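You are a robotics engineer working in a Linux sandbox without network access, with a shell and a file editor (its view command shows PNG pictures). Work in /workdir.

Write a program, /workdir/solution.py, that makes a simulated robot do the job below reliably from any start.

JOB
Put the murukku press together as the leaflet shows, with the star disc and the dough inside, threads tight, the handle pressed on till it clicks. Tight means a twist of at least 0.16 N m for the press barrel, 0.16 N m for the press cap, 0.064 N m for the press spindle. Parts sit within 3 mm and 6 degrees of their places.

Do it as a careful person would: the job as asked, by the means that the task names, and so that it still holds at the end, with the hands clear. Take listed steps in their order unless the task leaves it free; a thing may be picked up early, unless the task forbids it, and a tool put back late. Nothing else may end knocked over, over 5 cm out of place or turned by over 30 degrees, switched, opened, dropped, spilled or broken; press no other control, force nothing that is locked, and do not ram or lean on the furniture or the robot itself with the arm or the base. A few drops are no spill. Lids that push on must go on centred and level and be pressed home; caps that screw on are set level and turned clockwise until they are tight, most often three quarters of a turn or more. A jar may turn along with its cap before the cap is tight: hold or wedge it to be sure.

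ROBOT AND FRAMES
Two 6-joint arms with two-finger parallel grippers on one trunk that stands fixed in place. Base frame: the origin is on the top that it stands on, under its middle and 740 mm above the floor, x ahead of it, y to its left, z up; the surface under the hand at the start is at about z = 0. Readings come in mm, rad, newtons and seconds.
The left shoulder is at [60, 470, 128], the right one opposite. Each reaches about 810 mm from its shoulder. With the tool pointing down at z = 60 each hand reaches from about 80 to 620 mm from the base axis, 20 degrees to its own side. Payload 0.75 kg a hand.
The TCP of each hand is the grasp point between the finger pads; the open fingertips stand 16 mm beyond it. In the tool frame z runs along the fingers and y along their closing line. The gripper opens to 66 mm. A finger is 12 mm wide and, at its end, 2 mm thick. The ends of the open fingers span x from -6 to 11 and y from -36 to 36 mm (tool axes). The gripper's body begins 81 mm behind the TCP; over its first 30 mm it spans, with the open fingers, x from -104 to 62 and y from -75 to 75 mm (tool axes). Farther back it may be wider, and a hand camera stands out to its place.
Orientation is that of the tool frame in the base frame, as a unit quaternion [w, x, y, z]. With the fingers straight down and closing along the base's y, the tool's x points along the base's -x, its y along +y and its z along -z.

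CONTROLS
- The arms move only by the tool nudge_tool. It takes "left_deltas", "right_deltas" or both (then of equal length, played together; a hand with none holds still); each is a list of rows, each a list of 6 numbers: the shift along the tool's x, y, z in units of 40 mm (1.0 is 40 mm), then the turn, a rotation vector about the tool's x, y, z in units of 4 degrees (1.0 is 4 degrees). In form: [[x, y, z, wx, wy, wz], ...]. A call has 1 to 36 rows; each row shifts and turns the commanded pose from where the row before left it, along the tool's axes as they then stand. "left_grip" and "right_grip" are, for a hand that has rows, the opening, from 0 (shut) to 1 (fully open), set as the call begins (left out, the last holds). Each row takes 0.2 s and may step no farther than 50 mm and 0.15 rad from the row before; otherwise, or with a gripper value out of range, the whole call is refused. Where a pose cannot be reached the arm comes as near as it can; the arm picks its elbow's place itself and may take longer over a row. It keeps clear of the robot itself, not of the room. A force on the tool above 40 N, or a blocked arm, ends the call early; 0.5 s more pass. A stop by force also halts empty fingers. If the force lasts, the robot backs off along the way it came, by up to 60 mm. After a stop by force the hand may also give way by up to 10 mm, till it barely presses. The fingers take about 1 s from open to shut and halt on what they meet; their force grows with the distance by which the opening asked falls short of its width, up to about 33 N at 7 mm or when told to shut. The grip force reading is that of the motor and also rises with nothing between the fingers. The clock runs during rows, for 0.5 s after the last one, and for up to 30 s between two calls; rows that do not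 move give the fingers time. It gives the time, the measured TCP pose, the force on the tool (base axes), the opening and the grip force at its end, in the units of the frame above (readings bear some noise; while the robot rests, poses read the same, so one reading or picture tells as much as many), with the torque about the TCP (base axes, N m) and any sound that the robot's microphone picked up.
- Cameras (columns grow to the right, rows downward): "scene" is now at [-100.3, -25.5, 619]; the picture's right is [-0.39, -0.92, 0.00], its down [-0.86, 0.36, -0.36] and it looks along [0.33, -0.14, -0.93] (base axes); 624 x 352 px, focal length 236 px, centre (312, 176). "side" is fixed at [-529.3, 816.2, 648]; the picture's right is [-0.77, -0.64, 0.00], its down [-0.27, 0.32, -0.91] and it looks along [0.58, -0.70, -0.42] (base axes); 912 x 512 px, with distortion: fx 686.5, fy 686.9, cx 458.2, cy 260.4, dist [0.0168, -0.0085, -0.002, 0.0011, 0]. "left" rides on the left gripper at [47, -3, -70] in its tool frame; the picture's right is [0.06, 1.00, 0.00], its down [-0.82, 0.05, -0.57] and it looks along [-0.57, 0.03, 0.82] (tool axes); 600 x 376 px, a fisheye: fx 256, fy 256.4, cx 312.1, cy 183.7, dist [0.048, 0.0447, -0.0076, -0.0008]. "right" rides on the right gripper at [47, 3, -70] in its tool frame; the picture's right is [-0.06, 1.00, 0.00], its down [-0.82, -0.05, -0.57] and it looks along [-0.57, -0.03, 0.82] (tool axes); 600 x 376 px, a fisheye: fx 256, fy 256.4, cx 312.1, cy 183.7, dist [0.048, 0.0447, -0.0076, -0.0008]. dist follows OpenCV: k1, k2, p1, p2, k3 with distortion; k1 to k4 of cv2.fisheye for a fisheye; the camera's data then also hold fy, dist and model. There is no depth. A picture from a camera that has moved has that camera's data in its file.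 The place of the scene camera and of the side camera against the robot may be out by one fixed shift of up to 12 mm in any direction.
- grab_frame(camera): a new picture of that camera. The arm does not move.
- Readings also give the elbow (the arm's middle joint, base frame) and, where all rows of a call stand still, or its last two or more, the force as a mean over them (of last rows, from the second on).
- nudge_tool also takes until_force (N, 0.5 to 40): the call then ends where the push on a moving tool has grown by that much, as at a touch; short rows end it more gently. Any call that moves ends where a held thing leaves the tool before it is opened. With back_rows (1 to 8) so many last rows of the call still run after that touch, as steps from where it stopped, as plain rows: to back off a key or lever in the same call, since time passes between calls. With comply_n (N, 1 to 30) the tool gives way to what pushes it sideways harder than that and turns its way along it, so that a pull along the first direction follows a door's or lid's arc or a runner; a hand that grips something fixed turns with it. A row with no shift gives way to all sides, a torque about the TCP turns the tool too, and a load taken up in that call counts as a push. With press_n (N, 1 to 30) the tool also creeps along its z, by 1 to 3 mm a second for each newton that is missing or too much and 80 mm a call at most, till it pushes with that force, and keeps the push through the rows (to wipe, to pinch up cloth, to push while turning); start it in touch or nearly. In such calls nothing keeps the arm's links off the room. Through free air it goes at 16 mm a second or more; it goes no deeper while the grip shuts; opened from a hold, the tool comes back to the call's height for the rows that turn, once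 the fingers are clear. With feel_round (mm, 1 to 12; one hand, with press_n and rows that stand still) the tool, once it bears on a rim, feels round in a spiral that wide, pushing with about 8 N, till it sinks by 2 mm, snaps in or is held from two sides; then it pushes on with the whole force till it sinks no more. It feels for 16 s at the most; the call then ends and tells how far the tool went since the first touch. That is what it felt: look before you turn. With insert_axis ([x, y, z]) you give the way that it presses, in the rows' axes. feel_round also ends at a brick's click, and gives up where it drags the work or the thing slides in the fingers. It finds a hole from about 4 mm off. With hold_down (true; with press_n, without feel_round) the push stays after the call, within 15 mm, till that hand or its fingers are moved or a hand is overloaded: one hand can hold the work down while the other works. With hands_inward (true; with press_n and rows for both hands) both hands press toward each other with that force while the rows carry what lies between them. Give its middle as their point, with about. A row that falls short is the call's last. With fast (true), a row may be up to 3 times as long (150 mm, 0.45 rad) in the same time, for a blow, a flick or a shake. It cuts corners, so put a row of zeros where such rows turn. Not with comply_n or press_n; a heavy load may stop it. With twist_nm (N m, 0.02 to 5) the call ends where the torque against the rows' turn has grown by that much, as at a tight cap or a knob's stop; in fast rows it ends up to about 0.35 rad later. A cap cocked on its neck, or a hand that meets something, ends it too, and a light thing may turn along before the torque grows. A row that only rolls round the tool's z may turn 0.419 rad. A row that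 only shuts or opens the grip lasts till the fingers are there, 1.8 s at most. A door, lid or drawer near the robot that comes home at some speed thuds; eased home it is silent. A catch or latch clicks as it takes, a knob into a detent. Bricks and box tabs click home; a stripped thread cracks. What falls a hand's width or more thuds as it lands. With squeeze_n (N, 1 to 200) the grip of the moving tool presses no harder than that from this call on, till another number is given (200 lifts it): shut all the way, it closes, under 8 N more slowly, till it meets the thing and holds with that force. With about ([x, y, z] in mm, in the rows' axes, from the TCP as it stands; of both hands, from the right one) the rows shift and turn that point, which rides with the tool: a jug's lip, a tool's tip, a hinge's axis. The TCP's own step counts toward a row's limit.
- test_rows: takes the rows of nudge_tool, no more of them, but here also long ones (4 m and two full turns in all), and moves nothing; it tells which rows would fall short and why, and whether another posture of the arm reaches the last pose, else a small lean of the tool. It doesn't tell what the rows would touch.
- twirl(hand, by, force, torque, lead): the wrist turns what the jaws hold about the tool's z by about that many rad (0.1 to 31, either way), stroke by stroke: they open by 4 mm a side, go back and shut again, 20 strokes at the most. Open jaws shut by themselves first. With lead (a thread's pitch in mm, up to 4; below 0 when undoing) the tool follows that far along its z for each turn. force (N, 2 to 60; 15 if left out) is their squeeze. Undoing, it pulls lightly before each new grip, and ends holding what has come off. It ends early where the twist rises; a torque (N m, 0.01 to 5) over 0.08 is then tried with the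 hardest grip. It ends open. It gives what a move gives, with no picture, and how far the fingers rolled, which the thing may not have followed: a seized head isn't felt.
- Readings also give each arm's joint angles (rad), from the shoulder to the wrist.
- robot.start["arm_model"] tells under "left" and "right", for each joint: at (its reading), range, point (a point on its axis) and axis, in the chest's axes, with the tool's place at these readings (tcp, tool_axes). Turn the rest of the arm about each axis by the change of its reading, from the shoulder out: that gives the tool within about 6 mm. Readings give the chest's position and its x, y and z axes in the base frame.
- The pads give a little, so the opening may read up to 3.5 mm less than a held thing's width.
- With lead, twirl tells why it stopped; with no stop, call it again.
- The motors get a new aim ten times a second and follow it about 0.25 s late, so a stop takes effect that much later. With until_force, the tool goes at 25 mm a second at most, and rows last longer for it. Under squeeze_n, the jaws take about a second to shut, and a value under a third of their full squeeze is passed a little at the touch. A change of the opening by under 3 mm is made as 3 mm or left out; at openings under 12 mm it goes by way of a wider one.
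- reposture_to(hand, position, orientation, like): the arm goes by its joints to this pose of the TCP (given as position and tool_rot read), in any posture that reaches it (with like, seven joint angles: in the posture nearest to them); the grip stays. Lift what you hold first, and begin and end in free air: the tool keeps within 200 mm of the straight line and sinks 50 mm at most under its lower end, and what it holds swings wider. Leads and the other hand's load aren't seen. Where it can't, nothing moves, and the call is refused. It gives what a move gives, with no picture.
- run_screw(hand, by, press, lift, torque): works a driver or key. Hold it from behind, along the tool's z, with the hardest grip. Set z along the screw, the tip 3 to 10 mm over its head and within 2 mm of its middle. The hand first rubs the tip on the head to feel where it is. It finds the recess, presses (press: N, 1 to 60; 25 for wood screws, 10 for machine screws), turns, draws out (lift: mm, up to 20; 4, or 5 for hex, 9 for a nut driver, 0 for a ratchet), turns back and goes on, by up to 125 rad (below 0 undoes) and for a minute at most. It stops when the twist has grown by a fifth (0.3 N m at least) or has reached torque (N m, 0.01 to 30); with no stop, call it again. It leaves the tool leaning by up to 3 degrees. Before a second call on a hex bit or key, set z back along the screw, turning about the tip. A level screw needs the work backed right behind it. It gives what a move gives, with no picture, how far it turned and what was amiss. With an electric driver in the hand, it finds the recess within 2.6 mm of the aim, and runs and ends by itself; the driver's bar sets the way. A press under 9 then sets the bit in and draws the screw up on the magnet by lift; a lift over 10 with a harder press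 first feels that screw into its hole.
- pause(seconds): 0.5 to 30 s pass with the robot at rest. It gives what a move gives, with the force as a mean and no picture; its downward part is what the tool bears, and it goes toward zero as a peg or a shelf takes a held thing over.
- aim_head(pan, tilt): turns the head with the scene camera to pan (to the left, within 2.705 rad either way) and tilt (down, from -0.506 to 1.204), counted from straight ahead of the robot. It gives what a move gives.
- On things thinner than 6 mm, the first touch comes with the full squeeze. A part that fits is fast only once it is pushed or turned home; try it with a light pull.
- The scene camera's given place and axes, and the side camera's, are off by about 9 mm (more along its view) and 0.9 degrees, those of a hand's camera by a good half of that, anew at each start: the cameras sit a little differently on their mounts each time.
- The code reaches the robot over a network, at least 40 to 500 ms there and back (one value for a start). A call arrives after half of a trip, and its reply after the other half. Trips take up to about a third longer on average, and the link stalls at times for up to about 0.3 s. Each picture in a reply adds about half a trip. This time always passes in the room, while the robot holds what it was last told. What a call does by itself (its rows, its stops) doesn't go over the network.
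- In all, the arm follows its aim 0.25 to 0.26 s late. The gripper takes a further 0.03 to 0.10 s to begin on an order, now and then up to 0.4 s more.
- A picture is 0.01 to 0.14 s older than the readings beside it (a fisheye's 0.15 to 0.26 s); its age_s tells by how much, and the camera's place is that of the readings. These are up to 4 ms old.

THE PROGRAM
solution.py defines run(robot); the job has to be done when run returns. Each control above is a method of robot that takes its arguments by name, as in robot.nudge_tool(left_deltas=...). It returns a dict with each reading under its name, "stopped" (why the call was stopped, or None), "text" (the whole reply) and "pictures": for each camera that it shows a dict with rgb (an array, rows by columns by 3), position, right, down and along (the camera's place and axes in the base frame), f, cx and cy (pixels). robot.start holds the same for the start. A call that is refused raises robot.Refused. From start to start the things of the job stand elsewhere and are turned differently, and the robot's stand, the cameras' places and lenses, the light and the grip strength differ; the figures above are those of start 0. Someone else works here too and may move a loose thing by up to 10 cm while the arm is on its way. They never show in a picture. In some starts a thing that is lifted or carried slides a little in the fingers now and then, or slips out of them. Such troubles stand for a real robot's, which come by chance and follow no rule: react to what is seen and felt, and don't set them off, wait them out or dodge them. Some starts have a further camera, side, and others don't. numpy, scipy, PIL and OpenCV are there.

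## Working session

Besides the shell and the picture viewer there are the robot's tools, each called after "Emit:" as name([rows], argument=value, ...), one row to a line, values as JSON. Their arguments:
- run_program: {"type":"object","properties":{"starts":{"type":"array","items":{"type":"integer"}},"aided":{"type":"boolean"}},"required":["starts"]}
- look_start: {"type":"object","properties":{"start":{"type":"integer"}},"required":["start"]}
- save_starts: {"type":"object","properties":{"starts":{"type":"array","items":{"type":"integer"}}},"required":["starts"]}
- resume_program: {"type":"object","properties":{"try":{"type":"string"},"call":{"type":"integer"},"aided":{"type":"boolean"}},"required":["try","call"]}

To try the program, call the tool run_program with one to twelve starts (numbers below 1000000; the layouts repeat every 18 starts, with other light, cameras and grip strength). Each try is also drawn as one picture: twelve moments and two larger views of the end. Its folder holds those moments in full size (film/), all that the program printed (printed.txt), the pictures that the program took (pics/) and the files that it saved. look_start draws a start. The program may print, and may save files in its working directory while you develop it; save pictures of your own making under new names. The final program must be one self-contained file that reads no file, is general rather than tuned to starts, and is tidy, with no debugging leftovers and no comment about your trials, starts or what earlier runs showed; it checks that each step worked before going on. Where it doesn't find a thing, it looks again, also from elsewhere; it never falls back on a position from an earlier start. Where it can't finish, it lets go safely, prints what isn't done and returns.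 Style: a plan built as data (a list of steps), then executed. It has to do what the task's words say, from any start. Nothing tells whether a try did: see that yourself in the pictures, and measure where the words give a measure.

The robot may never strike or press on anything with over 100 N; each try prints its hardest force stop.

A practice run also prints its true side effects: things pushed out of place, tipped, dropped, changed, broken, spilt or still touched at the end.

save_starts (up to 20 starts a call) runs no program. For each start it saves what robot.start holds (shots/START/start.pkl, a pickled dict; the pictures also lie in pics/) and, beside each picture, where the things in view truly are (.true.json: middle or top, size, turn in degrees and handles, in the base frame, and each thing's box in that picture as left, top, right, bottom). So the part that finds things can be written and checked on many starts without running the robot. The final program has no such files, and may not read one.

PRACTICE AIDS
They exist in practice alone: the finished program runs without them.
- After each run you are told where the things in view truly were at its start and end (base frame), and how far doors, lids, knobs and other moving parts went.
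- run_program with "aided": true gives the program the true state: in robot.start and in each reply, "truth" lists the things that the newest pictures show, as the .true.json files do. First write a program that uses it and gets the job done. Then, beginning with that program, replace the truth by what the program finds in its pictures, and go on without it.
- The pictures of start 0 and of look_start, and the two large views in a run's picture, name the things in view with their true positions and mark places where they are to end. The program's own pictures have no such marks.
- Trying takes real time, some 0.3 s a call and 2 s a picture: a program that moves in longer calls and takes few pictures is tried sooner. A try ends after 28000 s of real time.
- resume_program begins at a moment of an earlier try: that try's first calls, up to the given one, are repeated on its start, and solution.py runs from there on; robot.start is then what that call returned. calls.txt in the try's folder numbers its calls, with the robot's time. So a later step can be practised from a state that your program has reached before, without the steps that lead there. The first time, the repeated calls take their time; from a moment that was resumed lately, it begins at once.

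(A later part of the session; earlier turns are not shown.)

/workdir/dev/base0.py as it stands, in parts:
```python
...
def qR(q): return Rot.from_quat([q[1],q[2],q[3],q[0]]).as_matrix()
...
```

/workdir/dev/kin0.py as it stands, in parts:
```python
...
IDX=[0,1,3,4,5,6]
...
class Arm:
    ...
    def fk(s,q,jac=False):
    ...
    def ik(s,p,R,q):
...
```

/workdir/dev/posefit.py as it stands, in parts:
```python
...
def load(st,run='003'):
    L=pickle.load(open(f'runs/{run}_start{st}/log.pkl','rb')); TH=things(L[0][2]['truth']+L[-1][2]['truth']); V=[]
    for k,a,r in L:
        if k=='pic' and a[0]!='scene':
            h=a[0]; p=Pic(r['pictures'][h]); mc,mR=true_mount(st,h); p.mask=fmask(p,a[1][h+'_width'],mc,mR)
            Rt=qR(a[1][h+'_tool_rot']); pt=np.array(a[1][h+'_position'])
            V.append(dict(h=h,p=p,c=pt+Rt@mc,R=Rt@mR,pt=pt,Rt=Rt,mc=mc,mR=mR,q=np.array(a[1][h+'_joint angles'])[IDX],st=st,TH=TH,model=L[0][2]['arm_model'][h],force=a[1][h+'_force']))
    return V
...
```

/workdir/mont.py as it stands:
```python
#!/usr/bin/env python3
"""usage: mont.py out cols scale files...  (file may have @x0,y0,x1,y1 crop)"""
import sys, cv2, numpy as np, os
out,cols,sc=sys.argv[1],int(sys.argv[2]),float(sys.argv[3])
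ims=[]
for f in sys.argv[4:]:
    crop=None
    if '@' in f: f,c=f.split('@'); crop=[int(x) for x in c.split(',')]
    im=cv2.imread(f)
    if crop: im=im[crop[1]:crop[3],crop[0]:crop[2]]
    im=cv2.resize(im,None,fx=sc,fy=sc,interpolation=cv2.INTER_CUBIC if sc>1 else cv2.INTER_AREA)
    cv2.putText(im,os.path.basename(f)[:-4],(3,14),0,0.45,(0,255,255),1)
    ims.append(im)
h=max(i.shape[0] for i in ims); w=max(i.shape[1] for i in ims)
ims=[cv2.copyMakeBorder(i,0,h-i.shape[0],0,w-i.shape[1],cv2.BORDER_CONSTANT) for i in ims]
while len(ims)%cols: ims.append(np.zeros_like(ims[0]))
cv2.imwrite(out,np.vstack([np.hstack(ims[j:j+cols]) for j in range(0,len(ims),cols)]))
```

```bash
cd /workdir && cat src/20_picture.py src/30_shapes.py
```

```text
# ---------------------------------------------------------------------------------------------
# Pictures
# ---------------------------------------------------------------------------------------------

def band(x, a, b, c, d):
    return ramp(x, a, b) * ramp(x, d, c)


# How well a pixel fits a material, from log(R/G), log(B/G) and log(G), each less the table's.
MATERIALS = {
    "table": lambda a, b, g: band(a, -0.2, -0.1, 0.1, 0.2) * ramp(b, -0.22, -0.1) * ramp(g, -1.0, -0.6),
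    "brass": lambda a, b, g: band(a, 0.05, 0.15, 0.68, 0.82) * ramp(b, -0.5, -0.72),
    "yellow": lambda a, b, g: band(a, 0.05, 0.15, 0.65, 0.78) * ramp(b, -0.65, -0.85),
    "red": lambda a, b, g: ramp(a, 0.6, 0.85) * ramp(b, -0.62, -0.45),
    "orange": lambda a, b, g: band(a, 0.5, 0.65, 1.0, 1.15) * ramp(b, -0.4, -0.55),
    "brown": lambda a, b, g: band(a, 0.5, 0.62, 1.05, 1.25) * ramp(g, 0.1, -0.15) * ramp(b, -0.9, -0.7),
    "wood": lambda a, b, g: band(a, 0.25, 0.35, 0.58, 0.7) * band(b, -0.9, -0.75, -0.4, -0.28),
    "dough": lambda a, b, g: (band(a, 0.1, 0.2, 0.43, 0.53) * band(b, -0.8, -0.66, -0.42, -0.3)
                              * ramp(g, -0.1, 0.3)),
    "grey": lambda a, b, g: (band(a, 0.06, 0.15, 0.32, 0.42) * band(b, -0.48, -0.36, -0.12, -0.04)
                             * ramp(g, -0.6, -0.25)),
    "white": lambda a, b, g: band(a, 0.06, 0.15, 0.34, 0.42) * ramp(b, -0.45, -0.36) * ramp(g, 0.2, 0.4),
    "dark": lambda a, b, g: ramp(g, -0.3, -0.8) * ramp(a, 0.5, 0.35),
    "lit": lambda a, b, g: ramp(g, -0.75, -0.35),
    "cool": lambda a, b, g: ramp(b, -0.5, -0.35) * ramp(a, 0.5, 0.38),
}


class Picture:
    """One camera frame: its lens, its colours and its edges. Points are in the camera's axes."""

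    def __init__(self, camera, data, table_colour=None):
        self.camera, self.rgb = camera, data["rgb"]
        self.height, self.width = self.rgb.shape[:2]
        self.lens = np.array(data["dist"]) if data.get("model") == "fisheye" else None
        self.focal = np.array([data["f"], data.get("fy", data["f"])])
        self.centre = np.array([data["cx"], data["cy"]])
        axes = np.stack([data["right"], data["down"], data["along"]], 1)
        self.given = Pose(data["position"], Rotation.from_matrix(axes).as_matrix())
        image = self.rgb.astype(np.float32)
        r, g, b = np.moveaxis(cv2.GaussianBlur(image, (0, 0), 0.7), 2, 0)
        self.tones = np.dstack([(r + g + b) / 3, r - b, g - (r + b) / 2])
        colour = np.dstack([np.log((r + 4) / (g + 4)), np.log((b + 4) / (g + 4)), np.log(g + 4)])
        self.table_colour = self._table_colour(colour, table_colour)
        self.colour = colour - self.table_colour
        self.maps = {}
        self.usable = np.zeros((self.height, self.width), np.uint8)
        self.usable[3:-3, 3:-3] = 1
        if self.lens is not None:
            rows, columns = np.indices(self.usable.shape)
            self.usable[np.hypot(columns - self.centre[0], rows - self.centre[1]) > 285] = 0

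    @staticmethod
    def _table_colour(colour, earlier):
        """The table top is the bluest large surface; it serves as the white balance."""
        pixels = colour[::3, ::3].reshape(-1, 3)
        pixels = pixels[pixels[:, 2] > 3.8]
        blueness = pixels[:, 1] - pixels[:, 0]
        level = np.percentile(blueness, 95) if len(pixels) else 0
        if level < 0.12:
            return np.float32([-0.19, 0.15, 4.6]) if earlier is None else earlier
        return np.median(pixels[abs(blueness - level + 0.03) < 0.08], axis=0)

    def material(self, name):
        if name not in self.maps:
            channels = np.moveaxis(self.colour, 2, 0)
            fits = [MATERIALS[m](*channels) for m in name.split("|")]
            self.maps[name] = np.max(fits, axis=0).astype(np.float32)
        return self.maps[name]

    def _bend(self, angle):
        return angle * np.polyval(np.r_[self.lens[::-1], 1], angle * angle)

    def project(self, X):
        if self.lens is None:
            scale = 1 / np.maximum(X[..., 2], 1e-3)
        else:
            off = np.hypot(X[..., 0], X[..., 1]) + 1e-9
            angle = np.arctan2(off, X[..., 2])
            scale = (self._bend(np.minimum(angle, 1.4)) + np.maximum(angle - 1.4, 0)) / off
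        return self.centre + self.focal * X[..., :2] * scale[..., None]

    def ray(self, pixels):
        x = (np.asarray(pixels, float) - self.centre) / self.focal
        if self.lens is None:
            return unit(np.concatenate([x, np.ones_like(x[..., :1])], -1))
        angles = np.linspace(0, 1.4, 400)
        angle = np.interp(norm(x), self._bend(angles), angles)[..., None]
        return np.concatenate([unit(x) * np.sin(angle), np.cos(angle)], -1)

    def sample(self, image, pixels, how=cv2.INTER_LINEAR):
        flat = np.clip(pixels, -9, 9999).reshape(len(pixels), -1, 2).astype(np.float32)
        if not flat.size:
            return np.zeros(pixels.shape[:-1] + image.shape[2:], image.dtype)
        return cv2.remap(image, flat, None, how).reshape(pixels.shape[:-1] + image.shape[2:])

    def shows(self, pixels):
        return self.sample(self.usable, pixels, cv2.INTER_NEAREST) > 0

    def blank(self, outline):
        """Leave out what lies within a closed outline."""
        mask = np.zeros_like(self.usable)
        cv2.fillPoly(mask, [np.round(np.clip(self.project(outline), -3000, 3000)).astype(np.int32)], 1)
        self.usable[cv2.dilate(mask, np.ones((7, 7), np.uint8)) > 0] = 0

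    def across(self, X, T):
        """Pixels of the points X, and the tangents T and outward normals as they show there."""
        at = self.project(X)
        along = unit(self.project(X + 0.05 * T) - at)
        return at, along, np.stack([-along[..., 1], along[..., 0]], -1)

    def edges(self, X, T, reach):
        """Seek an edge across each outline point; give its plane through the lens and a weight."""
        at, along, out = self.across(X, T)
        steps = np.arange(-reach - 1, reach + 1.01, 0.5)
        grid = (at[:, None, None] + out[:, None, None] * steps[:, None, None]
                + along[:, None, None] * np.array([[-1.0], [0.0], [1.0]]))
        tones = self.sample(self.tones, grid).mean(2)
        slope, steps = norm(tones[:, 2:] - tones[:, :-2]), steps[1:-1]
        middle = slope[:, 1:-1]
        peaks = (middle >= slope[:, 2:]) & (middle > slope[:, :-2])
        merit = peaks * np.sqrt(middle) * np.exp(-(steps[1:-1] / reach) ** 2)
        i, k = np.arange(len(X)), merit.argmax(1) + 1
        before, top, after = slope[i, k - 1], slope[i, k], slope[i, k + 1]
        offset = steps[k] + np.clip(0.25 * (before - after) / np.minimum(before - 2 * top + after, -1e-6),
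                                    -0.5, 0.5)
        edge = at + out * offset[:, None]
        ray = self.ray(edge)
        planes = unit(np.cross(ray, self.ray(edge + 0.5 * along)))
        return planes, ramp(top, 2, 9) * (merit.max(1) > 0)


# ---------------------------------------------------------------------------------------------
# The things: origin at the middle of the underside, z along the axis
# ---------------------------------------------------------------------------------------------

def circle(radius, z, count=20):
    angle = (np.arange(count) + 0.3) * 2 * np.pi / count
    return np.c_[radius * np.cos(angle), radius * np.sin(angle), np.full(count, z)]


def lattice(xs, ys, zs):
    return np.stack(np.meshgrid(xs, ys, zs, indexing="ij"), -1).reshape(-1, 3).astype(float)


def rim(radius, z, hole=False):
    """A circular edge. Outlines give points and tangents that have the material on their left."""
    def outline(eye, spacing):
        points = circle(radius, z, int(np.clip(2 * np.pi * radius / spacing, 10, 80)))
        return points, unit(np.cross(EZ, points)) * np.sign(eye[2] - z) * (-1 if hole else 1)
    return outline


def wall(radius, low, high, frame=Pose()):
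    """The two side lines of a cylinder as the eye sees them."""
    def outline(eye, spacing):
        eye = frame.local(eye)
        away = np.hypot(*eye[:2])
        if away < 1.25 * radius:
            return np.zeros((0, 3)), np.zeros((0, 3))
        seen = (high - low) * away / norm(eye - (low + high) / 2 * EZ)
        count = int(np.clip(seen / spacing, 1, 25))
        z = low + (high - low) * (np.arange(count) + 0.5) / count
        angles = np.arctan2(eye[1], eye[0]) + np.arccos(radius / away) * np.array([1, -1])
        points = np.vstack([radius * heading(a) + np.outer(z, EZ) for a in angles])
        return frame @ points, np.repeat([EZ, -EZ], count, axis=0) @ frame.R.T
    return outline


def line(a, b):
    a, b = np.array(a, float), np.array(b, float)

    def outline(eye, spacing):
        count = int(np.clip(norm(b - a) / spacing / 1.3, 2, 25))
        return a + np.outer((np.arange(count) + 0.5) / count, b - a), np.tile(unit(b - a), (count, 1))
    return outline


def chain(*corners):
    return [line(a, b) for a, b in zip(corners, corners[1:])]


def half_turned(corners):
    return [(-x, -y, z) for x, y, z in corners]


class Shape:
    """solids hide and obstruct, outlines are fitted to edges, patches are matched by colour."""

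    def __init__(self, height, solids, outlines, patches, oblong=False):
        self.height, self.solids, self.outlines, self.oblong = height, solids, outlines, oblong
        self.patches = [(material, np.vstack(points)) for material, *points in patches]

    def cuts(self, a, b, skin=0.3):
        return np.any([solid.cuts(a, b, skin) for solid in self.solids], axis=0)

    def distance(self, points):
        return np.min([solid.distance(points) for solid in self.solids], axis=0)


def board(length, extras=()):
    x, y = length / 2, 40
    corners = [(x, y), (-x, y), (-x, -y), (x, -y), (x, y)]
    along = np.linspace(8 - x, x - 8, 9)
    return Shape(
        10, [Box((-x, -y, 0), (x, y, 10)), *extras],
        [edge for z in (0, 10) for edge in chain(*[c + (z,) for c in corners])],
        [("wood", lattice(along, [-33, 33], [10])),
         ("wood", lattice([6 - x, x - 6], [-30, -22, 22, 30], [10])),
         ("table", lattice(along, [-50, 50], [3])),
         ("table", lattice([-x - 10, x + 10], [-25, 0, 25], [3]))], oblong=True)


def disc(material, behind):
    return Shape(3, [Tube(0, 24.5, 0, 3)], [rim(24.5, 3), rim(24.5, 0)],
                 [(material, circle(14, 3, 10), circle(20.5, 3)), (behind, circle(30, 1))])


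WING_TOP = [(33, -4, 15), (54, -4, 24), (62, -4, 20), (62, 4, 20), (54, 4, 24), (33, 4, 15)]
WING_SLOPE = Pose((54, 0, 24), rot(-23.2 * DEG * EY))
ALONG_X = Pose((0, 0, 24), rot(90 * DEG * EY))
OFF_BRASS = "table|wood|grey|dark"

SHAPES = {
    "ring": Shape(
        15,
        [Tube(25.4, 30, 0, 12), Tube(28, 30, 12, 15), Tube(17.5, 30, 0, 3)]
        + [solid for turn in (Pose(), upright((0, 0, 0), np.pi)) for solid in (
            Box((30, -4, 0), (62, 4, 14), turn), Box((-25, -4, -10), (0, 4, 0), turn @ WING_SLOPE),
            Box((48, -4, 0), (62, 4, 20), turn))],
        [rim(30, 15), rim(30, 0), rim(17.5, 3, hole=True), wall(30, 1, 14),
         *chain(*WING_TOP), *chain(*half_turned(WING_TOP))],
        [("brass", circle(21, 3.4, 12), circle(28.8, 15.4)),
         ("brass", [(s * x, 0, z) for s in (1, -1) for x, z in ((38, 18), (45, 21), (52, 24), (57, 23))]),
         ("table|brass", circle(9, 2, 8)),
         ("table", lattice([-48, 48], [-16, 16], [8]), lattice([-16, 0, 16], [-39, 39], [6]))], oblong=True),
    "disc": disc("yellow", OFF_BRASS),
    "barrel": Shape(
        105, [Tube(22.7, 25, 0, 91), Tube(22.7, 24.4, 91, 105)],
        [rim(22.7, 104.6, hole=True), rim(24.4, 104.6), wall(25, 5, 88), rim(25, 0)],
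        [("dark", circle(8, 105, 8), circle(17, 105, 14)), ("lit", circle(23.8, 105.4, 24)),
         ("cool", circle(23.8, 105.4)), ("lit", circle(33, 105))]),
    "dough": Shape(
        70, [Tube(0, 19, 0, 66.5), Tube(0, 15.5, 66.5, 70)], [rim(19, 66.5), rim(15.5, 70), wall(19, 4, 64)],
        [("dough", circle(6, 70.4, 6), circle(13, 70.4, 12)), ("dough|wood", circle(19.4, 45), circle(19.4, 20)),
         ("cool", circle(27, 66), circle(30, 6))]),
    "piston": Shape(
        31, [Tube(0, 21, 0, 18), Tube(0, 7, 18, 31)], [rim(21, 18), rim(21, 0), wall(21, 1, 17), rim(7, 31)],
        [("red", circle(11, 18.4, 8), circle(17, 18.4, 14)), ("cool", circle(27, 15))]),
    "cap": Shape(
        26, [Tube(4.5, 28.5, 0, 15), Tube(4.5, 10, 15, 23), Tube(7, 10, 23, 26)],
        [rim(28.5, 15), rim(28.8, 0), wall(28.8, 1, 14), rim(10, 26), rim(7, 26, hole=True)],
        [("brass", circle(24, 15.4)), ("brass", circle(14, 15.4, 12)), ("table|dark", circle(36, 12))]),
    "spindle": Shape(
        101, [Tube(0, 4, 0, 101), Tube(0, 11, 75, 89)],
        [rim(11, 89), rim(11, 75), wall(11, 76, 88), wall(4, 3, 72), wall(4, 90, 100), rim(4, 101)],
        [("grey", circle(6.5, 89.4, 8), circle(9, 89.4, 12)), ("table|wood|brass", circle(15.5, 86))]),
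    "handle": Shape(
        32, [Tube(0, 9, 0, 18), Tube(0, 8.3, -55, 55, ALONG_X)],
        [wall(8.3, -48, 48, ALONG_X), rim(9, 0), wall(9, 1, 14),
         line((55, -4, 26), (55, 4, 26)), line((-55, 4, 26), (-55, -4, 26))],
        [("brown", lattice(np.linspace(-36, 36, 7), [-3, 3], [32.4])),
         ("brown", lattice([-50, -46, 46, 50], [-2, 2], [32.4])),
         ("table|wood|grey", lattice([-44, -28, 28, 44], [-15, 15], [24])),
         ("table|wood|grey", lattice([-63, 63], [-3, 3], [24]))], oblong=True),
    "saucer": Shape(12, [Tube(0, 40, 0, 5), Tube(55, 61.1, 10.5, 12)], [rim(61.1, 12)],
                    [("grey", circle(44, 9), circle(55, 12.4)), ("table", circle(69, 10))]),
    "disc holder": board(250),
    "spindle holder": board(220, [Tube(4.5, 14, 10, 38, Pose((-75, 0, 0)))]),
    "mast": Shape(44, [Tube(0, 50, 0, 44), Tube(0, 38, 44, 105)], [rim(50, 44), wall(50, 2, 42)], []),
}

# Corners of one finger at opening 0 (tool axes): tip, tip's far corner, far edge, outer edge.
TIP, FAR_TIP, FAR_EDGE, OUTER_EDGE = np.array(
    [(8.71, 0.42, 16.32), (-1.03, -0.13, 14.94), (-23.29, 6.1, -45.35), (16.5, 20.21, -25.38)])


def both_fingers(points, width):
    return [(points + width / 2 * EY) * (1, side, 1) for side in (1, -1)]


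def finger_edges(width):
    """Points and tangents of the straight edges of both fingers."""
    edges = [(TIP, FAR_TIP, 0.2, 0.8, 3), (FAR_TIP, FAR_EDGE, 0.04, 0.75, 24), (OUTER_EDGE, TIP, 0.3, 0.95, 20)]
    points = np.vstack([a + np.outer(np.linspace(t0, t1, n), b - a) for a, b, t0, t1, n in edges])
    tangents = np.vstack([np.tile(unit(b - a), (n, 1)) for a, b, _, _, n in edges])
    return np.vstack(both_fingers(points, width)), np.vstack([tangents, tangents * (-1, 1, -1)])


def finger_outlines(width):
    corners = np.array([TIP, OUTER_EDGE + (1, -3, 3), (22, 50, -22), (22, 55, -60), (-30, 60, -66),
                        (-30, 7, -66), FAR_EDGE, FAR_TIP, TIP])
    return both_fingers(np.vstack([np.linspace(a, b, 10) for a, b in zip(corners, corners[1:])]), width)
```

```bash
cd /workdir && cat solution.py dev/base0.py dev/kin0.py
```

```text
import numpy as np, time, os, pickle
from scipy.spatial.transform import Rotation as Rot
def qR(q): return Rot.from_quat([q[1],q[2],q[3],q[0]]).as_matrix()
def Rq(R):
    q=Rot.from_matrix(R).as_quat(); return [float(q[3]),float(q[0]),float(q[1]),float(q[2])]
DOWN=np.diag([-1.,1,-1])
def ori(yaw=0,pitch=0,roll=0):
    return Rot.from_euler('z',yaw,degrees=True).as_matrix()@Rot.from_euler('y',-pitch,degrees=True).as_matrix()@Rot.from_euler('x',roll,degrees=True).as_matrix()@DOWN
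def rows(p0,R0,p1,R1,step=30,rstep=0.14):
    rv=Rot.from_matrix(R0.T@R1).as_rotvec()
    n=int(max(1,np.ceil(np.linalg.norm(p1-p0)/step),np.ceil(np.linalg.norm(rv)/rstep)))
    out=[]
    for i in range(n):
        R=R0@Rot.from_rotvec(rv*i/n).as_matrix()
        out.append(list(R.T@(p1-p0)/n/40)+list(np.degrees(rv/n)/4))
    return [[float(x) for x in r] for r in out]
class Bot:
    def __init__(s,robot):
        s.robot=robot; s.r=robot.start; s.log=[('start',None,robot.start)]; s.cmd={}
    def sync(s,h,p=None,R=None):
        p=np.array(s.r[h+'_position']) if p is None else np.array(p,float); R=qR(s.r[h+'_tool_rot']) if R is None else R
        s.r=s.robot.reposture_to(hand=h,position=[float(x) for x in p],orientation=Rq(R)); s.cmd[h]=(p,R); s.log.append(('rep',(h,p,R),s.r))
    def go(s,h,p,R,step=30,still=0,**k):
        p=np.array(p,float)
        rr=rows(*s.cmd[h],p,R,step)+[[0.]*6]*still
        for i in range(0,len(rr),36):
            s.r=s.robot.nudge_tool(**{h+'_deltas':rr[i:i+36]},**k)
        s.cmd[h]=(p,R); s.log.append(('go',(h,p,R),s.r))
        if s.r['stopped']: print('STOP',s.r['stopped'])
    def pic(s,c):
        g=s.robot.grab_frame(camera=c); s.log.append(('pic',(c,s.r),g)); return g
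    def save(s): pickle.dump(s.log,open('log.pkl','wb'))
def run(robot):
    b=Bot(robot); rng=np.random.default_rng(int(robot.start['left_position'][0]*10))
    t0=time.time()
    for h in ('left','right'):
        p=np.array(robot.start[h+'_position']); p[2]=max(p[2],230); b.sync(h,p,DOWN)
    b.go('left',[250,330,250],DOWN); b.go('right',[250,-330,250],DOWN)
    b.pic('scene')
    for h,sg in (('left',1),('right',-1)):
        b.go(h,[200,sg*250,220],ori(-sg*60))
        for k in range(22):
            while True:
                p=np.array([rng.uniform(20,230),sg*rng.uniform(-40,300),rng.uniform(160,240)])
                if np.hypot(p[0]+25,p[1])>215 and np.hypot(p[0]-60,p[1]-sg*470)>190: break
            R=ori(-sg*rng.uniform(-20,170),rng.uniform(-10,15),rng.uniform(-8,8))
            if abs(p[1]-b.cmd[h][0][1])>100: b.go(h,[200,sg*170,220],ori(-sg*80))
            else: b.go(h,b.cmd[h][0],ori(-sg*80))
            b.go(h,p,R,still=1); b.pic(h)
        b.go(h,[200,sg*170,220],ori(-sg*80))
        b.go(h,[200,sg*120,170],ori(-sg*80),still=1)
        p,R=b.cmd[h]
        for ax in range(3):
            for d in (8,0,-8,0):
                q=p.copy(); q[ax]+=d; b.go(h,q,R,step=4,still=1)
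                if d==0: b.pic(h)
        for d in (6,0,-6,0):
            b.go(h,p,ori(-sg*80+d),still=1)
            if d==0: b.pic(h)
        for w in (0.75,0.5,0.25,0,1):
            b.go(h,p,R,still=6,**{h+'_grip':w}); b.pic(h); print(b.r[h+'_width'])
        b.go(h,[250,sg*330,250],DOWN)
    b.save(); print(time.time()-t0)
import numpy as np, time, os, pickle
from scipy.spatial.transform import Rotation as Rot
def qR(q): return Rot.from_quat([q[1],q[2],q[3],q[0]]).as_matrix()
def Rq(R):
    q=Rot.from_matrix(R).as_quat(); return [float(q[3]),float(q[0]),float(q[1]),float(q[2])]
DOWN=np.diag([-1.,1,-1])
def ori(yaw=0,pitch=0,roll=0):
    return Rot.from_euler('z',yaw,degrees=True).as_matrix()@Rot.from_euler('y',-pitch,degrees=True).as_matrix()@Rot.from_euler('x',roll,degrees=True).as_matrix()@DOWN
def rows(p0,R0,p1,R1,step=30,rstep=0.14):
    rv=Rot.from_matrix(R0.T@R1).as_rotvec()
    n=int(max(1,np.ceil(np.linalg.norm(p1-p0)/step),np.ceil(np.linalg.norm(rv)/rstep)))
    out=[]
    for i in range(n):
        R=R0@Rot.from_rotvec(rv*i/n).as_matrix()
        out.append(list(R.T@(p1-p0)/n/40)+list(np.degrees(rv/n)/4))
    return [[float(x) for x in r] for r in out]
class Bot:
    def __init__(s,robot):
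        s.robot=robot; s.r=robot.start; s.log=[('start',None,robot.start)]; s.cmd={}
    def sync(s,h,p=None,R=None):
        p=np.array(s.r[h+'_position']) if p is None else np.array(p,float); R=qR(s.r[h+'_tool_rot']) if R is None else R
        s.r=s.robot.reposture_to(hand=h,position=[float(x) for x in p],orientation=Rq(R)); s.cmd[h]=(p,R); s.log.append(('rep',(h,p,R),s.r))
    def go(s,h,p,R,step=30,still=0,**k):
        p=np.array(p,float)
        rr=rows(*s.cmd[h],p,R,step)+[[0.]*6]*still
        for i in range(0,len(rr),36):
            s.r=s.robot.nudge_tool(**{h+'_deltas':rr[i:i+36]},**k)
        s.cmd[h]=(p,R); s.log.append(('go',(h,p,R),s.r))
        if s.r['stopped']: print('STOP',s.r['stopped'])
    def pic(s,c):
        g=s.robot.grab_frame(camera=c); s.log.append(('pic',(c,s.r),g)); return g
    def save(s): pickle.dump(s.log,open('log.pkl','wb'))
import numpy as np
from scipy.spatial.transform import Rotation as Rot
IDX=[0,1,3,4,5,6]
def rv(v): return Rot.from_rotvec(v).as_matrix()
class Arm:
    def __init__(s,m):
        s.at=np.array(m['at'])[IDX]; s.pt=np.array(m['point'])[IDX]+[0,0,128]; a=np.array(m['axis'])[IDX]; s.ax=a/np.linalg.norm(a,axis=1)[:,None]
        s.tcp=np.array(m['tcp'])+[0,0,128]; s.R=Rot.from_matrix(np.array(m['tool_axes']).T).as_matrix()
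    def fk(s,q,jac=False):
        R=np.eye(3); t=np.zeros(3); A=[];P=[]
        for i in range(6):
            A.append(R@s.ax[i]); P.append(R@s.pt[i]+t)
            Ri=rv(s.ax[i]*(q[i]-s.at[i])); t=t+R@(s.pt[i]-Ri@s.pt[i]); R=R@Ri
        p=R@s.tcp+t; Rt=R@s.R
        if not jac: return p,Rt
        A=np.array(A);P=np.array(P)
        return p,Rt,np.vstack([np.cross(A,p-P).T,A.T])
    def ik(s,p,R,q):
        q=np.array(q,float)
        for _ in range(20):
            p0,R0,J=s.fk(q,True)
            e=np.r_[p-p0,Rot.from_matrix(R@R0.T).as_rotvec()]
            q+=np.linalg.solve(J,e)
            if np.abs(e).max()<1e-7: break
        return q
```

View /workdir/start0/pics/000_scene.png

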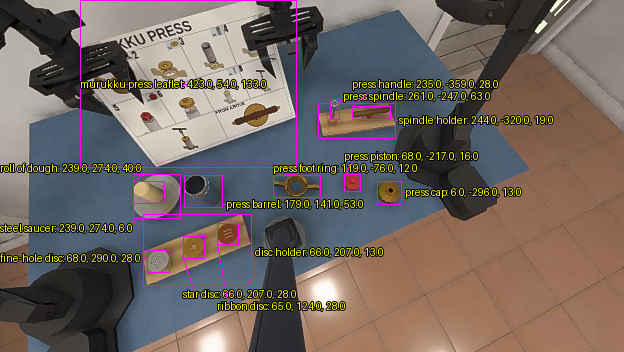

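View /workdir/start0/pics/000_side.png

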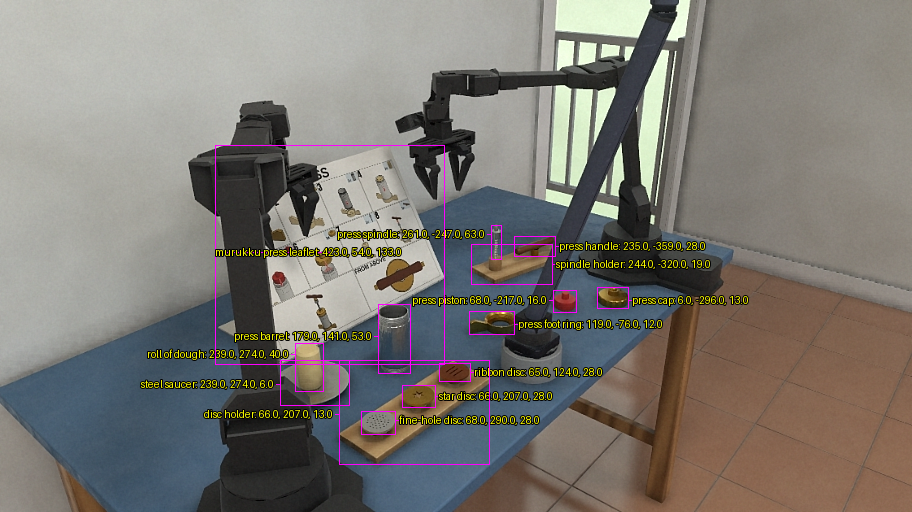

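```bash
cd /workdir && python3 -c "
import pickle,json
s=pickle.load(open('shots/0/start.pkl','rb'))
for k,v in s.items():
    if k=='pictures': print(k,{c:{kk:(vv if kk!='rgb' else vv.shape) for kk,vv in d.items()} for c,d in v.items()})
    elif k=='text': print(k,v[:300])
    else: print(k,v)
print(open('shots/0/pics/000_scene.true.json').read()[:3500])
"; ls shots/0/pics; ls runs/003_start0; cat dev/fing2.py
```

```text
stopped None
text time_s: 0.0
left_position: [364.7, 203.6, 209.6]
left_tool_rot: [-0.009, 0.001, 1.0, 0.008]
left_force: [0.6, -0.1, -0.7]
left_torque: [-0.01, 0.0, 0.01]
left_width: 66.0
left_gripper_force: 0.0
left_joint angles: [0.719, 0.171, 0.0, 1.414, 0.0, 1.581, 0.716]
left_elbow: [142.1, 398.0, 414.0]
right_
time_s 0.0
left_position [364.7, 203.6, 209.6]
left_tool_rot [-0.009, 0.001, 1.0, 0.008]
left_force [0.6, -0.1, -0.7]
left_torque [-0.01, 0.0, 0.01]
left_width 66.0
left_gripper_force 0.0
left_joint angles [0.719, 0.171, 0.0, 1.414, 0.0, 1.581, 0.716]
left_elbow [142.1, 398.0, 414.0]
right_position [318.3, -150.5, 210.3]
right_tool_rot [-0.007, -0.004, 1.0, -0.008]
right_force [-0.4, 0.4, 0.4]
right_torque [-0.02, 0.01, -0.01]
right_width 66.0
right_gripper_force 0.0
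right_joint angles [0.89, 0.188, 0.0, 1.388, 0.002, 1.587, 0.881]
right_elbow [131.9, -381.2, 411.1]
chest position [-0.1, 0.0, 128.1]
chest axes [[1.0, 0.0004, 0.0], [-0.0004, 1.0, 0.0], [0.0, 0.0, 1.0]]
head pan, tilt [-0.403, 1.201]
pictures {'scene': {'position': array([-100.3,  -25.5,  619. ]), 'right': array([-0.3914, -0.9202,  0.    ]), 'down': array([-0.8577,  0.3648, -0.3624]), 'along': array([ 0.3334, -0.1418, -0.932 ]), 'f': 236.3, 'cx': 312.0, 'cy': 176.0, 'age_s': 0.014, 'rgb': (352, 624, 3)}, 'right': {'position': array([ 272. , -147.5,  281.7]), 'right': array([ 0.0509,  0.9986, -0.0153]), 'down': array([ 0.8259, -0.0335,  0.5629]), 'along': array([ 0.5616, -0.0413, -0.8263]), 'f': 256.0, 'cx': 312.1, 'cy': 183.7, 'fy': 256.4, 'dist': array([ 0.048 ,  0.0447, -0.0076, -0.0008]), 'model': 'fisheye', 'age_s': 0.236, 'rgb': (376, 600, 3)}, 'left': {'position': array([318.3, 199. , 280.9]), 'right': array([-0.0571,  0.9982,  0.0177]), 'down': array([0.8278, 0.0374, 0.5597]), 'along': array([ 0.5581,  0.0466, -0.8285]), 'f': 256.0, 'cx': 312.1, 'cy': 183.7, 'fy': 256.4, 'dist': array([ 0.048 ,  0.0447, -0.0076, -0.0008]), 'model': 'fisheye', 'age_s': 0.166, 'rgb': (376, 600, 3)}, 'side': {'position': array([-529.3,  816.2,  648. ]), 'right': array([-0.7709, -0.637 ,  0.    ]), 'down': array([-0.267 ,  0.3231, -0.9079]), 'along': array([ 0.5783, -0.6999, -0.4191]), 'f': 686.5, 'cx': 458.2, 'cy': 260.4, 'fy': 686.9, 'dist': array([ 0.0168, -0.0085, -0.002 ,  0.0011,  0.    ]), 'model': 'radial', 'age_s': 0.032, 'rgb': (512, 912, 3)}}
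arm_model {'left': {'at': [0.7189, 0.17069, 0.0, 1.41372, 0.0007, 1.58179, 0.71489], 'range': [[-3.05433, 3.05433], [-1.81514, 1.22173], [0.0, 0.0], [0.03491, 3.10669], [-3.05433, 3.05433], [-1.8326, 2.19911], [-3.05433, 3.05433]], 'point': [[60.0, 470.0, -48.0], [60.0, 470.0, 0.0], [60.0, 470.0, 0.0], [142.5, 397.8, 285.6], [293.0, 266.1, 282.9], [368.3, 200.3, 281.5], [366.3, 201.9, 176.8]], 'axis': [[0.0, 0.0, -1.0], [0.6585, 0.7526, 0.0], [0.0, 0.0, 0.0], [0.6585, 0.7526, 0.0], [-0.7525, 0.6584, 0.0134], [0.6585, 0.7526, -0.0006], [0.0188, -0.0156, 0.9997]], 'slides': [False, False, False, False, False, False, False], 'tcp': [364.6, 203.4, 81.8], 'tool_axes': [[-0.9998, 0.0029, 0.018], [0.0032, 0.9999, 0.0155], [-0.018, 0.0156, -0.9997]]}, 'right': {'at': [0.89012, 0.18919, 0.0, 1.38684, 0.00175, 1.58668, 0.88087], 'range': [[-3.05433, 3.05433], [-1.81514, 1.22173], [0.0, 0.0], [0.03491, 3.10669], [-3.05433, 3.05433], [-1.8326, 2.19911], [-3.05433, 3.05433]], 'point': [[60.0, -470.0, -48.0], [60.0, -470.0, 0.0], [60.0, -470.0, 0.0], [132.3, -380.7, 283.5], [258.2, -225.3, 282.4], [321.1, -147.5, 281.9], [319.5, -149.2, 177.2]], 'axis': [[0.0, 0.0, 1.0], [-0.7772, 0.6293, 0.0], [0.0, 0.0, 0.0], [-0.7772, 0.6293, 0.0], [0.6292, 0.7772, -0.0053], [-0.7772, 0.6293, 0.0018], [-0.0148, -0.0154, -0.9998]], 'slides': [False, False, False, False, False, False, False], 'tcp': [318.2, -150.6, 82.2], 'tool_axes': [[-0.9999, -0.0084, 0.0141], [-0.0086, 0.9998, -0.0153], [-0.014, -0.0154, -0.9998]]}}
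{"time_s": 0.0, "things": [{"name": "press foot ring", "centre": [119.0, -76.0, 12.0], "size": [124.0, 60.0, 24.0], "yaw": -119.0, "tilt": 0, "foot_top_z": [0.0, 24.0], "box": [273, 175, 320, 197]}, {"name": "star disc", "centre": [66.0, 207.0, 28.0], "size": [49.0, 49.0, 3.0], "yaw": -91.0, "tilt": 0, "foot_top_z": [26.0, 29.0], "box": [183, 236, 204, 258]}, {"name": "roll of dough", "centre": [239.0, 274.0, 40.0], "size": [38.0, 38.0, 70.0], "yaw": -86.0, "tilt": 0, "foot_top_z": [5.0, 75.0], "box": [133, 181, 164, 203]}, {"name": "press piston", "centre": [68.0, -217.0, 16.0], "size": [42.0, 42.0, 31.0], "yaw": -105.0, "tilt": 0, "foot_top_z": [0.0, 31.0], "box": [344, 174, 360, 191]}, {"name": "press barrel", "centre": [179.0, 141.0, 53.0], "size": [50.0, 50.0, 105.0], "yaw": -104.0, "tilt": 0, "foot_top_z": [0.0, 105.0], "box": [184, 175, 222, 207]}, {"name": "press cap", "centre": [6.0, -296.0, 13.0], "size": [59.0, 59.0, 26.0], "yaw": -81.0, "tilt": 0, "foot_top_z": [0.0, 26.0], "box": [377, 181, 401, 204]}, {"name": "press spindle", "centre": [261.0, -247.0, 63.0], "size": [22.0, 22.0, 101.0], "yaw": -103.0, "tilt": 0, "foot_top_z": [12.0, 113.0], "box": [330, 99, 339, 119]}, {"name": "press handle", "centre": [235.0, -359.0, 28.0], "size": [110.0, 18.0, 32.0], "yaw": -103.0, "tilt": 0, "foot_top_z": [12.0, 45.0], "box": [352, 106, 390, 119]}, {"name": "murukku press leaflet", "centre": [423.0, 54.0, 133.0], "size": [420.0, 193.0, 265.0], "yaw": -90.0, "tilt": 0, "foot_top_z": [0.0, 265.0], "box": [80, 0, 296, 167]}, {"name": "steel saucer", "centre": [239.0, 274.0, 6.0], "size": [122.0, 122.0, 12.0], "yaw": -86.0, "tilt": 0, "foot_top_z": [0.0, 12.0], "box": [133, 174, 180, 218]}, {"name": "spindle holder", "centre": [244.0, -320.0, 19.0], "size": [220.0, 80.0,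 38.0], "yaw": -103.0, "tilt": 0, "foot_top_z": [0.0, 38.0], "box": [318, 103, 395, 138]}, {"name": "fine-hole disc", "centre": [68.0, 290.0, 28.0], "size": [49.0, 49.0, 3.0], "yaw": -91.0, "tilt": 0, "foot_top_z": [26.0, 29.0], "box": [147, 250, 169, 272]}, {"name": "ribbon disc", "centre": [65.0, 124.0, 28.0], "size": [49.0, 48.0, 3.0], "yaw": -91.0, "tilt": 0, "foot_top_z": [26.0, 29.0], "box": [217, 223, 238, 244]}, {"name": "disc holder", "centre": [66.0, 207.0, 13.0], "size": [250.0, 80.0, 26.0], "yaw": -91.0, "tilt": 0, "foot_top_z": [0.0, 26.0], "box": [143, 214, 251, 285]}]}
000_left.json
000_left.png
000_left.true.json
000_right.json
000_right.png
000_right.true.json
000_scene.json
000_scene.png
000_scene.true.json
000_side.json
000_side.png
000_side.true.json
calls.txt
film
film.png
log.pkl
pics
printed.txt
solution.py
import sys,pickle; sys.path.insert(0,'dev')
from fing import *
Q0=np.array([[9.5,.46,18.8],[.66,.27,17.6],[-21.2,6.2,-45],[19.3,16.9,-25]])
SEG=[(0,1,.2,.8,3),(1,2,.04,.75,24),(0,3,.05,.7,20)]
def pts(Q,w):
    P=[];T=[];N=[]
    for sg in (1,-1):
        for k,(i,j,a,b,n) in enumerate(SEG):
            t=np.linspace(a,b,n)[:,None]; P.append((Q[i]+(Q[j]-Q[i])*t+[0,w/2,0])*[1,sg,1]); T.append(np.tile(unit(Q[j]-Q[i])*[1,sg,1]*sg*(1,1,-1)[k],(n,1)))
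    return np.vstack(P),np.vstack(T)
def coarse(p,w,c,R,Q):
    P,T=pts(Q,w); g=np.arange(-9,9.1,1); D=np.stack(np.meshgrid(g,g,g),-1).reshape(-1,3)
    X=(P-c)@R; t=unit(p.proj(X+T@R*.1)-p.proj(X)); n=np.c_[t[:,1],-t[:,0]]
    u=p.proj(X[None]-(D@R)[:,None]); Y=np.log(p.rgb.max(2).astype(np.float32)+8)
    s=np.clip(p.at(Y,u-2.5*n)-p.at(Y,u+2.5*n),-.5,.5).mean(1)
    return D[s.argmax()],s.max(),s.min()
groups=[]
for st in range(18):
    S=pickle.load(open(f'shots/{st}/start.pkl','rb'))
    for h in ('left','right'):
        g=[(Pic(S['pictures'][h]),S[h+'_width'])]
        if st<3:
            L=pickle.load(open(f'runs/003_start{st}/log.pkl','rb'))
            A=[(Pic(r['pictures'][h]),a[1][h+'_width']) for k,a,r in L if k=='pic' and a[0]==h]
            g+=A[:6]+A[-5:-2]
        groups.append((h,g))
X=np.zeros((len(groups),6)); Q=Q0.copy()
for i,(h,g) in enumerate(groups):
    d,a,b=coarse(*g[0],*mount(h),Q); X[i,:3]=d
    if i<3: print(d,a,b)
for L in (5,3,2,2):
    M=[]
    for i,(h,g) in enumerate(groups):
        c,R=mount(h); c=c+X[i,:3]; R=rv(X[i,3:]/57.3)@R
        for p,w in g:
            P,T=pts(Q,w); m,b,off,e=p.edges((P-c)@R,T@R,L); M.append((i,h,w,m,b>3))
    def res(x):
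        Q=x[:12].reshape(4,3); Y=x[12:].reshape(-1,6); o=[(Y/[3,3,3,.3,.3,.3]).ravel(),[Q[2,2]+45,Q[3,2]+25]]
        for i,h,w,m,ok in M:
            c,R=mount(h); P,T=pts(Q,w); r=256*(unit((P-c-Y[i,:3])@(rv(Y[i,3:]/57.3)@R))*m).sum(1)*ok/.4
            o.append(r/(1+(r/2)**2)**.25)
        return np.concatenate(o)
    s=least_squares(res,np.r_[Q.ravel(),X.ravel()],max_nfev=5); Q=s.x[:12].reshape(4,3); X=s.x[12:].reshape(-1,6)
    print(L,Q.ravel(),np.median(abs(s.fun))*.4)
print(X[::2].mean(0),X[1::2].mean(0),X.std(0),np.linalg.norm(X[:,:3],axis=1)); print(X[:6])
pickle.dump((Q,X),open('dev/mounts.pkl','wb'))
ims=[]
for i,j in ((0,2),(1,-2)):
    h,g=groups[i]; p,w=g[j]; c,R=mount(h); im=cv2.resize((255*(p.rgb[...,::-1]/255.)**.6).astype(np.uint8),None,fx=2,fy=2,interpolation=cv2.INTER_CUBIC)
    for u in p.proj((pts(Q,w)[0]-c-X[i,:3])@(rv(X[i,3:]/57.3)@R)): cv2.circle(im,tuple(np.round(u*2+.5).astype(int)),1,(0,255,0),-1)
    ims.append(im[200:,250:1000])
cv2.imwrite('v/a.png',np.hstack(ims))
```

```bash
cd /workdir && python3 - <<'E'
import pickle,sys,numpy as np
sys.path.insert(0,'dev')
from kin0 import *
from base0 import qR
np.set_printoptions(precision=3,suppress=True,linewidth=160)
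for st in range(3):
    L=pickle.load(open(f'runs/003_start{st}/log.pkl','rb'))
    S=L[0][2]
    print(S['chest position'],S['chest axes'])
    for h in ('left','right'):
        A=Arm(S['arm_model'][h]); E=[];Q=[]
        for k,a,r in L:
            if k=='go':
                q=np.array(r[h+'_joint angles'])[IDX]; p,R=A.fk(q)
                E.append(np.r_[p-r[h+'_position'],1000*Rot.from_matrix(R@qR(r[h+'_tool_rot']).T).as_rotvec()])
                Q.append(1000*(A.ik(np.array(r[h+'_position']),qR(r[h+'_tool_rot']),q)-q))
        E=np.array(E);print(st,h,E.mean(0),E.std(0),np.std(Q,0))
print([ (k,r.keys()) for k,a,r in L[3:7]])
print(L[4][2]['text'])
import json
for st in range(18):
    T=json.load(open(f'shots/{st}/pics/000_scene.true.json'))['things']
    print(st,[(t['centre'],t['yaw'],t['size']) for t in T if 'leaflet' in t['name']], len(T), sorted(set(t['name'] for t in T)-{'press foot ring','star disc','roll of dough','press piston','press barrel','press cap','press spindle','press handle','steel saucer','spindle holder','disc holder','murukku press leaflet','fine-hole disc','ribbon disc'}))
E
ls runs/002_start0/pics | head -50
```

```text
[-0.1, 0.0, 128.1] [[1.0, 0.0004, 0.0], [-0.0004, 1.0, 0.0], [0.0, 0.0, 1.0]]
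0 left [ 0.028 -0.061  0.044  0.358 -0.405  0.325] [0.187 0.183 0.205 0.997 0.722 1.011] [0.66  0.649 0.738 0.752 0.781 1.008]
0 right [-0.218 -0.054  0.153 -0.278 -0.049  0.669] [0.251 0.181 0.276 1.115 1.033 1.003] [0.695 0.666 0.926 0.89  1.058 0.866]
[-0.2, 0.0, 127.9] [[1.0, 0.0004, 0.0], [-0.0004, 1.0, 0.0], [0.0, 0.0, 1.0]]
1 left [ 0.047 -0.084  0.204 -0.242 -0.524 -0.11 ] [0.183 0.219 0.28  1.105 1.065 1.142] [0.999 0.546 0.896 0.942 0.866 0.883]
1 right [-0.065  0.193 -0.188 -0.161  0.569  0.697] [0.189 0.243 0.3   1.018 1.074 1.027] [0.682 1.308 1.492 0.667 1.03  0.835]
[-0.0, 0.1, 127.9] [[1.0, 0.0, 0.0], [0.0, 1.0, 0.0], [0.0, 0.0, 1.0]]
2 left [ 0.     0.034  0.137 -0.287  0.062 -0.885] [0.162 0.181 0.209 0.966 0.783 1.339] [0.559 0.602 0.861 0.681 0.925 1.265]
2 right [-0.009 -0.003  0.069 -0.107  0.208  0.387] [0.248 0.188 0.247 1.012 1.073 1.083] [0.778 0.653 1.003 0.704 1.067 1.011]
[('go', dict_keys(['stopped', 'text', 'time_s', 'left_position', 'left_tool_rot', 'left_force', 'left_torque', 'left_width', 'left_gripper_force', 'left_joint angles', 'left_elbow', 'right_position', 'right_tool_rot', 'right_force', 'right_torque', 'right_width', 'right_gripper_force', 'right_joint angles', 'right_elbow', "left joints allow a turn about the tool's z of", 'chest position', 'chest axes', 'head pan, tilt', 'truth', 'pictures'])), ('go', dict_keys(['stopped', 'text', 'time_s', 'left_position', 'left_tool_rot', 'left_force', 'left_torque', 'left_width', 'left_gripper_force', 'left_joint angles', 'left_elbow', 'right_position', 'right_tool_rot', 'right_force', 'right_torque', 'right_width', 'right_gripper_force', 'right_joint angles', 'right_elbow', "right joints allow a turn about the tool's z of", 'chest position', 'chest axes', 'head pan, tilt', 'truth', 'pictures'])),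 ('pic', dict_keys(['stopped', 'text', 'taken', 'truth', 'pictures'])), ('go', dict_keys(['stopped', 'text', 'time_s', 'left_position', 'left_tool_rot', 'left_force', 'left_torque', 'left_width', 'left_gripper_force', 'left_joint angles', 'left_elbow', 'right_position', 'right_tool_rot', 'right_force', 'right_torque', 'right_width', 'right_gripper_force', 'right_joint angles', 'right_elbow', "left joints allow a turn about the tool's z of", 'chest position', 'chest axes', 'head pan, tilt', 'truth', 'pictures']))]
time_s: 6.3
left_position: [250.1, 327.9, 246.1]
left_tool_rot: [-0.005, 0.0, 1.0, 0.004]
left_force: [1.5, -1.4, 0.9]
left_torque: [-0.03, -0.04, 0.03]
left_width: 65.9
left_gripper_force: 0.2
left_joint angles: [0.642, -0.391, 0.0, 1.902, 0.0, 1.646, 0.641]
left_elbow: [13.2, 505.0, 427.9]
right_position: [255.1, -328.9, 246.2]
right_tool_rot: [-0.005, 0.0, 1.0, -0.004]
right_force: [0.5, 1.8, 1.4]
right_torque: [0.0, -0.05, -0.05]
right_width: 65.9
right_gripper_force: 0.0
right_joint angles: [0.627, -0.38, 0.0, 1.894, 0.0, 1.642, 0.627]
right_elbow: [14.9, -503.1, 428.9]
right joints allow a turn about the tool's z of: [2.443, -3.665]
chest position: [-0.0, 0.1, 127.9]
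chest axes: [[1.0, 0.0, 0.0], [0.0, 1.0, 0.0], [0.0, 0.0, 1.0]]
head pan, tilt: [0.045, 1.218]
0 [([423.0, 54.0, 133.0], -90.0, [420.0, 193.0, 265.0])] 14 []
1 [([416.0, -160.0, 133.0], -96.0, [420.0, 193.0, 265.0])] 14 []
2 [([406.0, -158.0, 133.0], -82.0, [420.0, 193.0, 265.0])] 13 []
3 [([461.0, -68.0, 133.0], -97.0, [420.0, 193.0, 265.0])] 12 []
4 [([447.0, 79.0, 133.0], -81.0, [420.0, 193.0, 265.0])] 14 []
5 [([432.0, -117.0, 133.0], -105.0, [420.0, 193.0, 265.0])] 12 []
6 [([366.0, 98.0, 133.0], -91.0, [420.0, 193.0, 265.0])] 14 []
7 [([304.0, -102.0, 133.0], -90.0, [420.0, 193.0, 265.0])] 12 []
8 [([465.0, -6.0, 133.0], -102.0, [420.0, 193.0, 265.0])] 14 []
9 [([445.0, 36.0, 133.0], -79.0, [420.0, 193.0, 265.0])] 14 []
10 [] 11 []
11 [([427.0, -145.0, 133.0], -87.0, [420.0, 193.0, 265.0])] 14 []
12 [([416.0, -52.0, 133.0], -102.0, [420.0, 193.0, 265.0])] 14 []
13 [([411.0, -70.0, 133.0], -100.0, [420.0, 193.0, 265.0])] 11 []
14 [([426.0, -81.0, 133.0], -107.0, [420.0, 193.0, 265.0])] 13 []
15 [([435.0, 108.0, 133.0], -88.0, [420.0, 193.0, 265.0])] 11 []
16 [([437.0, 4.0, 133.0], -90.0, [420.0, 193.0, 265.0])] 14 []
17 [([456.0, 140.0, 133.0], -103.0, [420.0, 193.0, 265.0])] 11 []
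000_left.json
000_left.png
000_right.json
000_right.png
000_scene.json
000_scene.png
000_side.json
000_side.png
023_right.json
023_right.png
026_right.json
026_right.png
032_right.json
032_right.png
035_right.json
035_right.png
039_right.json
039_right.png
044_right.json
044_right.png
050_left.json
050_left.png
056_left.json
056_left.png
061_left.json
061_left.png
067_right.json
067_right.png
```

```bash
cd /workdir && python3 - <<'E'
import json,glob
A={'press foot ring','star disc','roll of dough','press piston','press barrel','press cap','press spindle','press handle','steel saucer','spindle holder','disc holder','murukku press leaflet','fine-hole disc','ribbon disc'}
for st in range(18):
    T=json.load(open(f'shots/{st}/pics/000_scene.true.json'))['things']
    U=set(t['name'] for f in glob.glob(f'shots/{st}/pics/*.true.json') for t in json.load(open(f))['things'])
    print(st,sorted(A-set(t['name'] for t in T)),'| none:',sorted(A-U))
E
./mont.py v/a.png 3 1 shots/{3,5,7,10,13,15,17,2,14}/pics/000_scene.png
```

```text
0 [] | none: []
1 [] | none: []
2 ['fine-hole disc'] | none: ['fine-hole disc']
3 ['disc holder', 'fine-hole disc'] | none: ['disc holder', 'fine-hole disc']
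4 [] | none: []
5 ['disc holder', 'fine-hole disc'] | none: ['disc holder', 'fine-hole disc']
6 [] | none: []
7 ['disc holder', 'fine-hole disc'] | none: ['disc holder', 'fine-hole disc']
8 [] | none: []
9 [] | none: []
10 ['disc holder', 'murukku press leaflet', 'ribbon disc'] | none: ['disc holder', 'murukku press leaflet', 'ribbon disc']
11 [] | none: []
12 [] | none: []
13 ['disc holder', 'fine-hole disc', 'ribbon disc'] | none: ['disc holder', 'fine-hole disc', 'ribbon disc']
14 ['ribbon disc'] | none: ['ribbon disc']
15 ['disc holder', 'ribbon disc', 'spindle holder'] | none: ['disc holder', 'ribbon disc', 'spindle holder']
16 [] | none: []
17 ['disc holder', 'fine-hole disc', 'ribbon disc'] | none: ['disc holder', 'fine-hole disc', 'ribbon disc']
```

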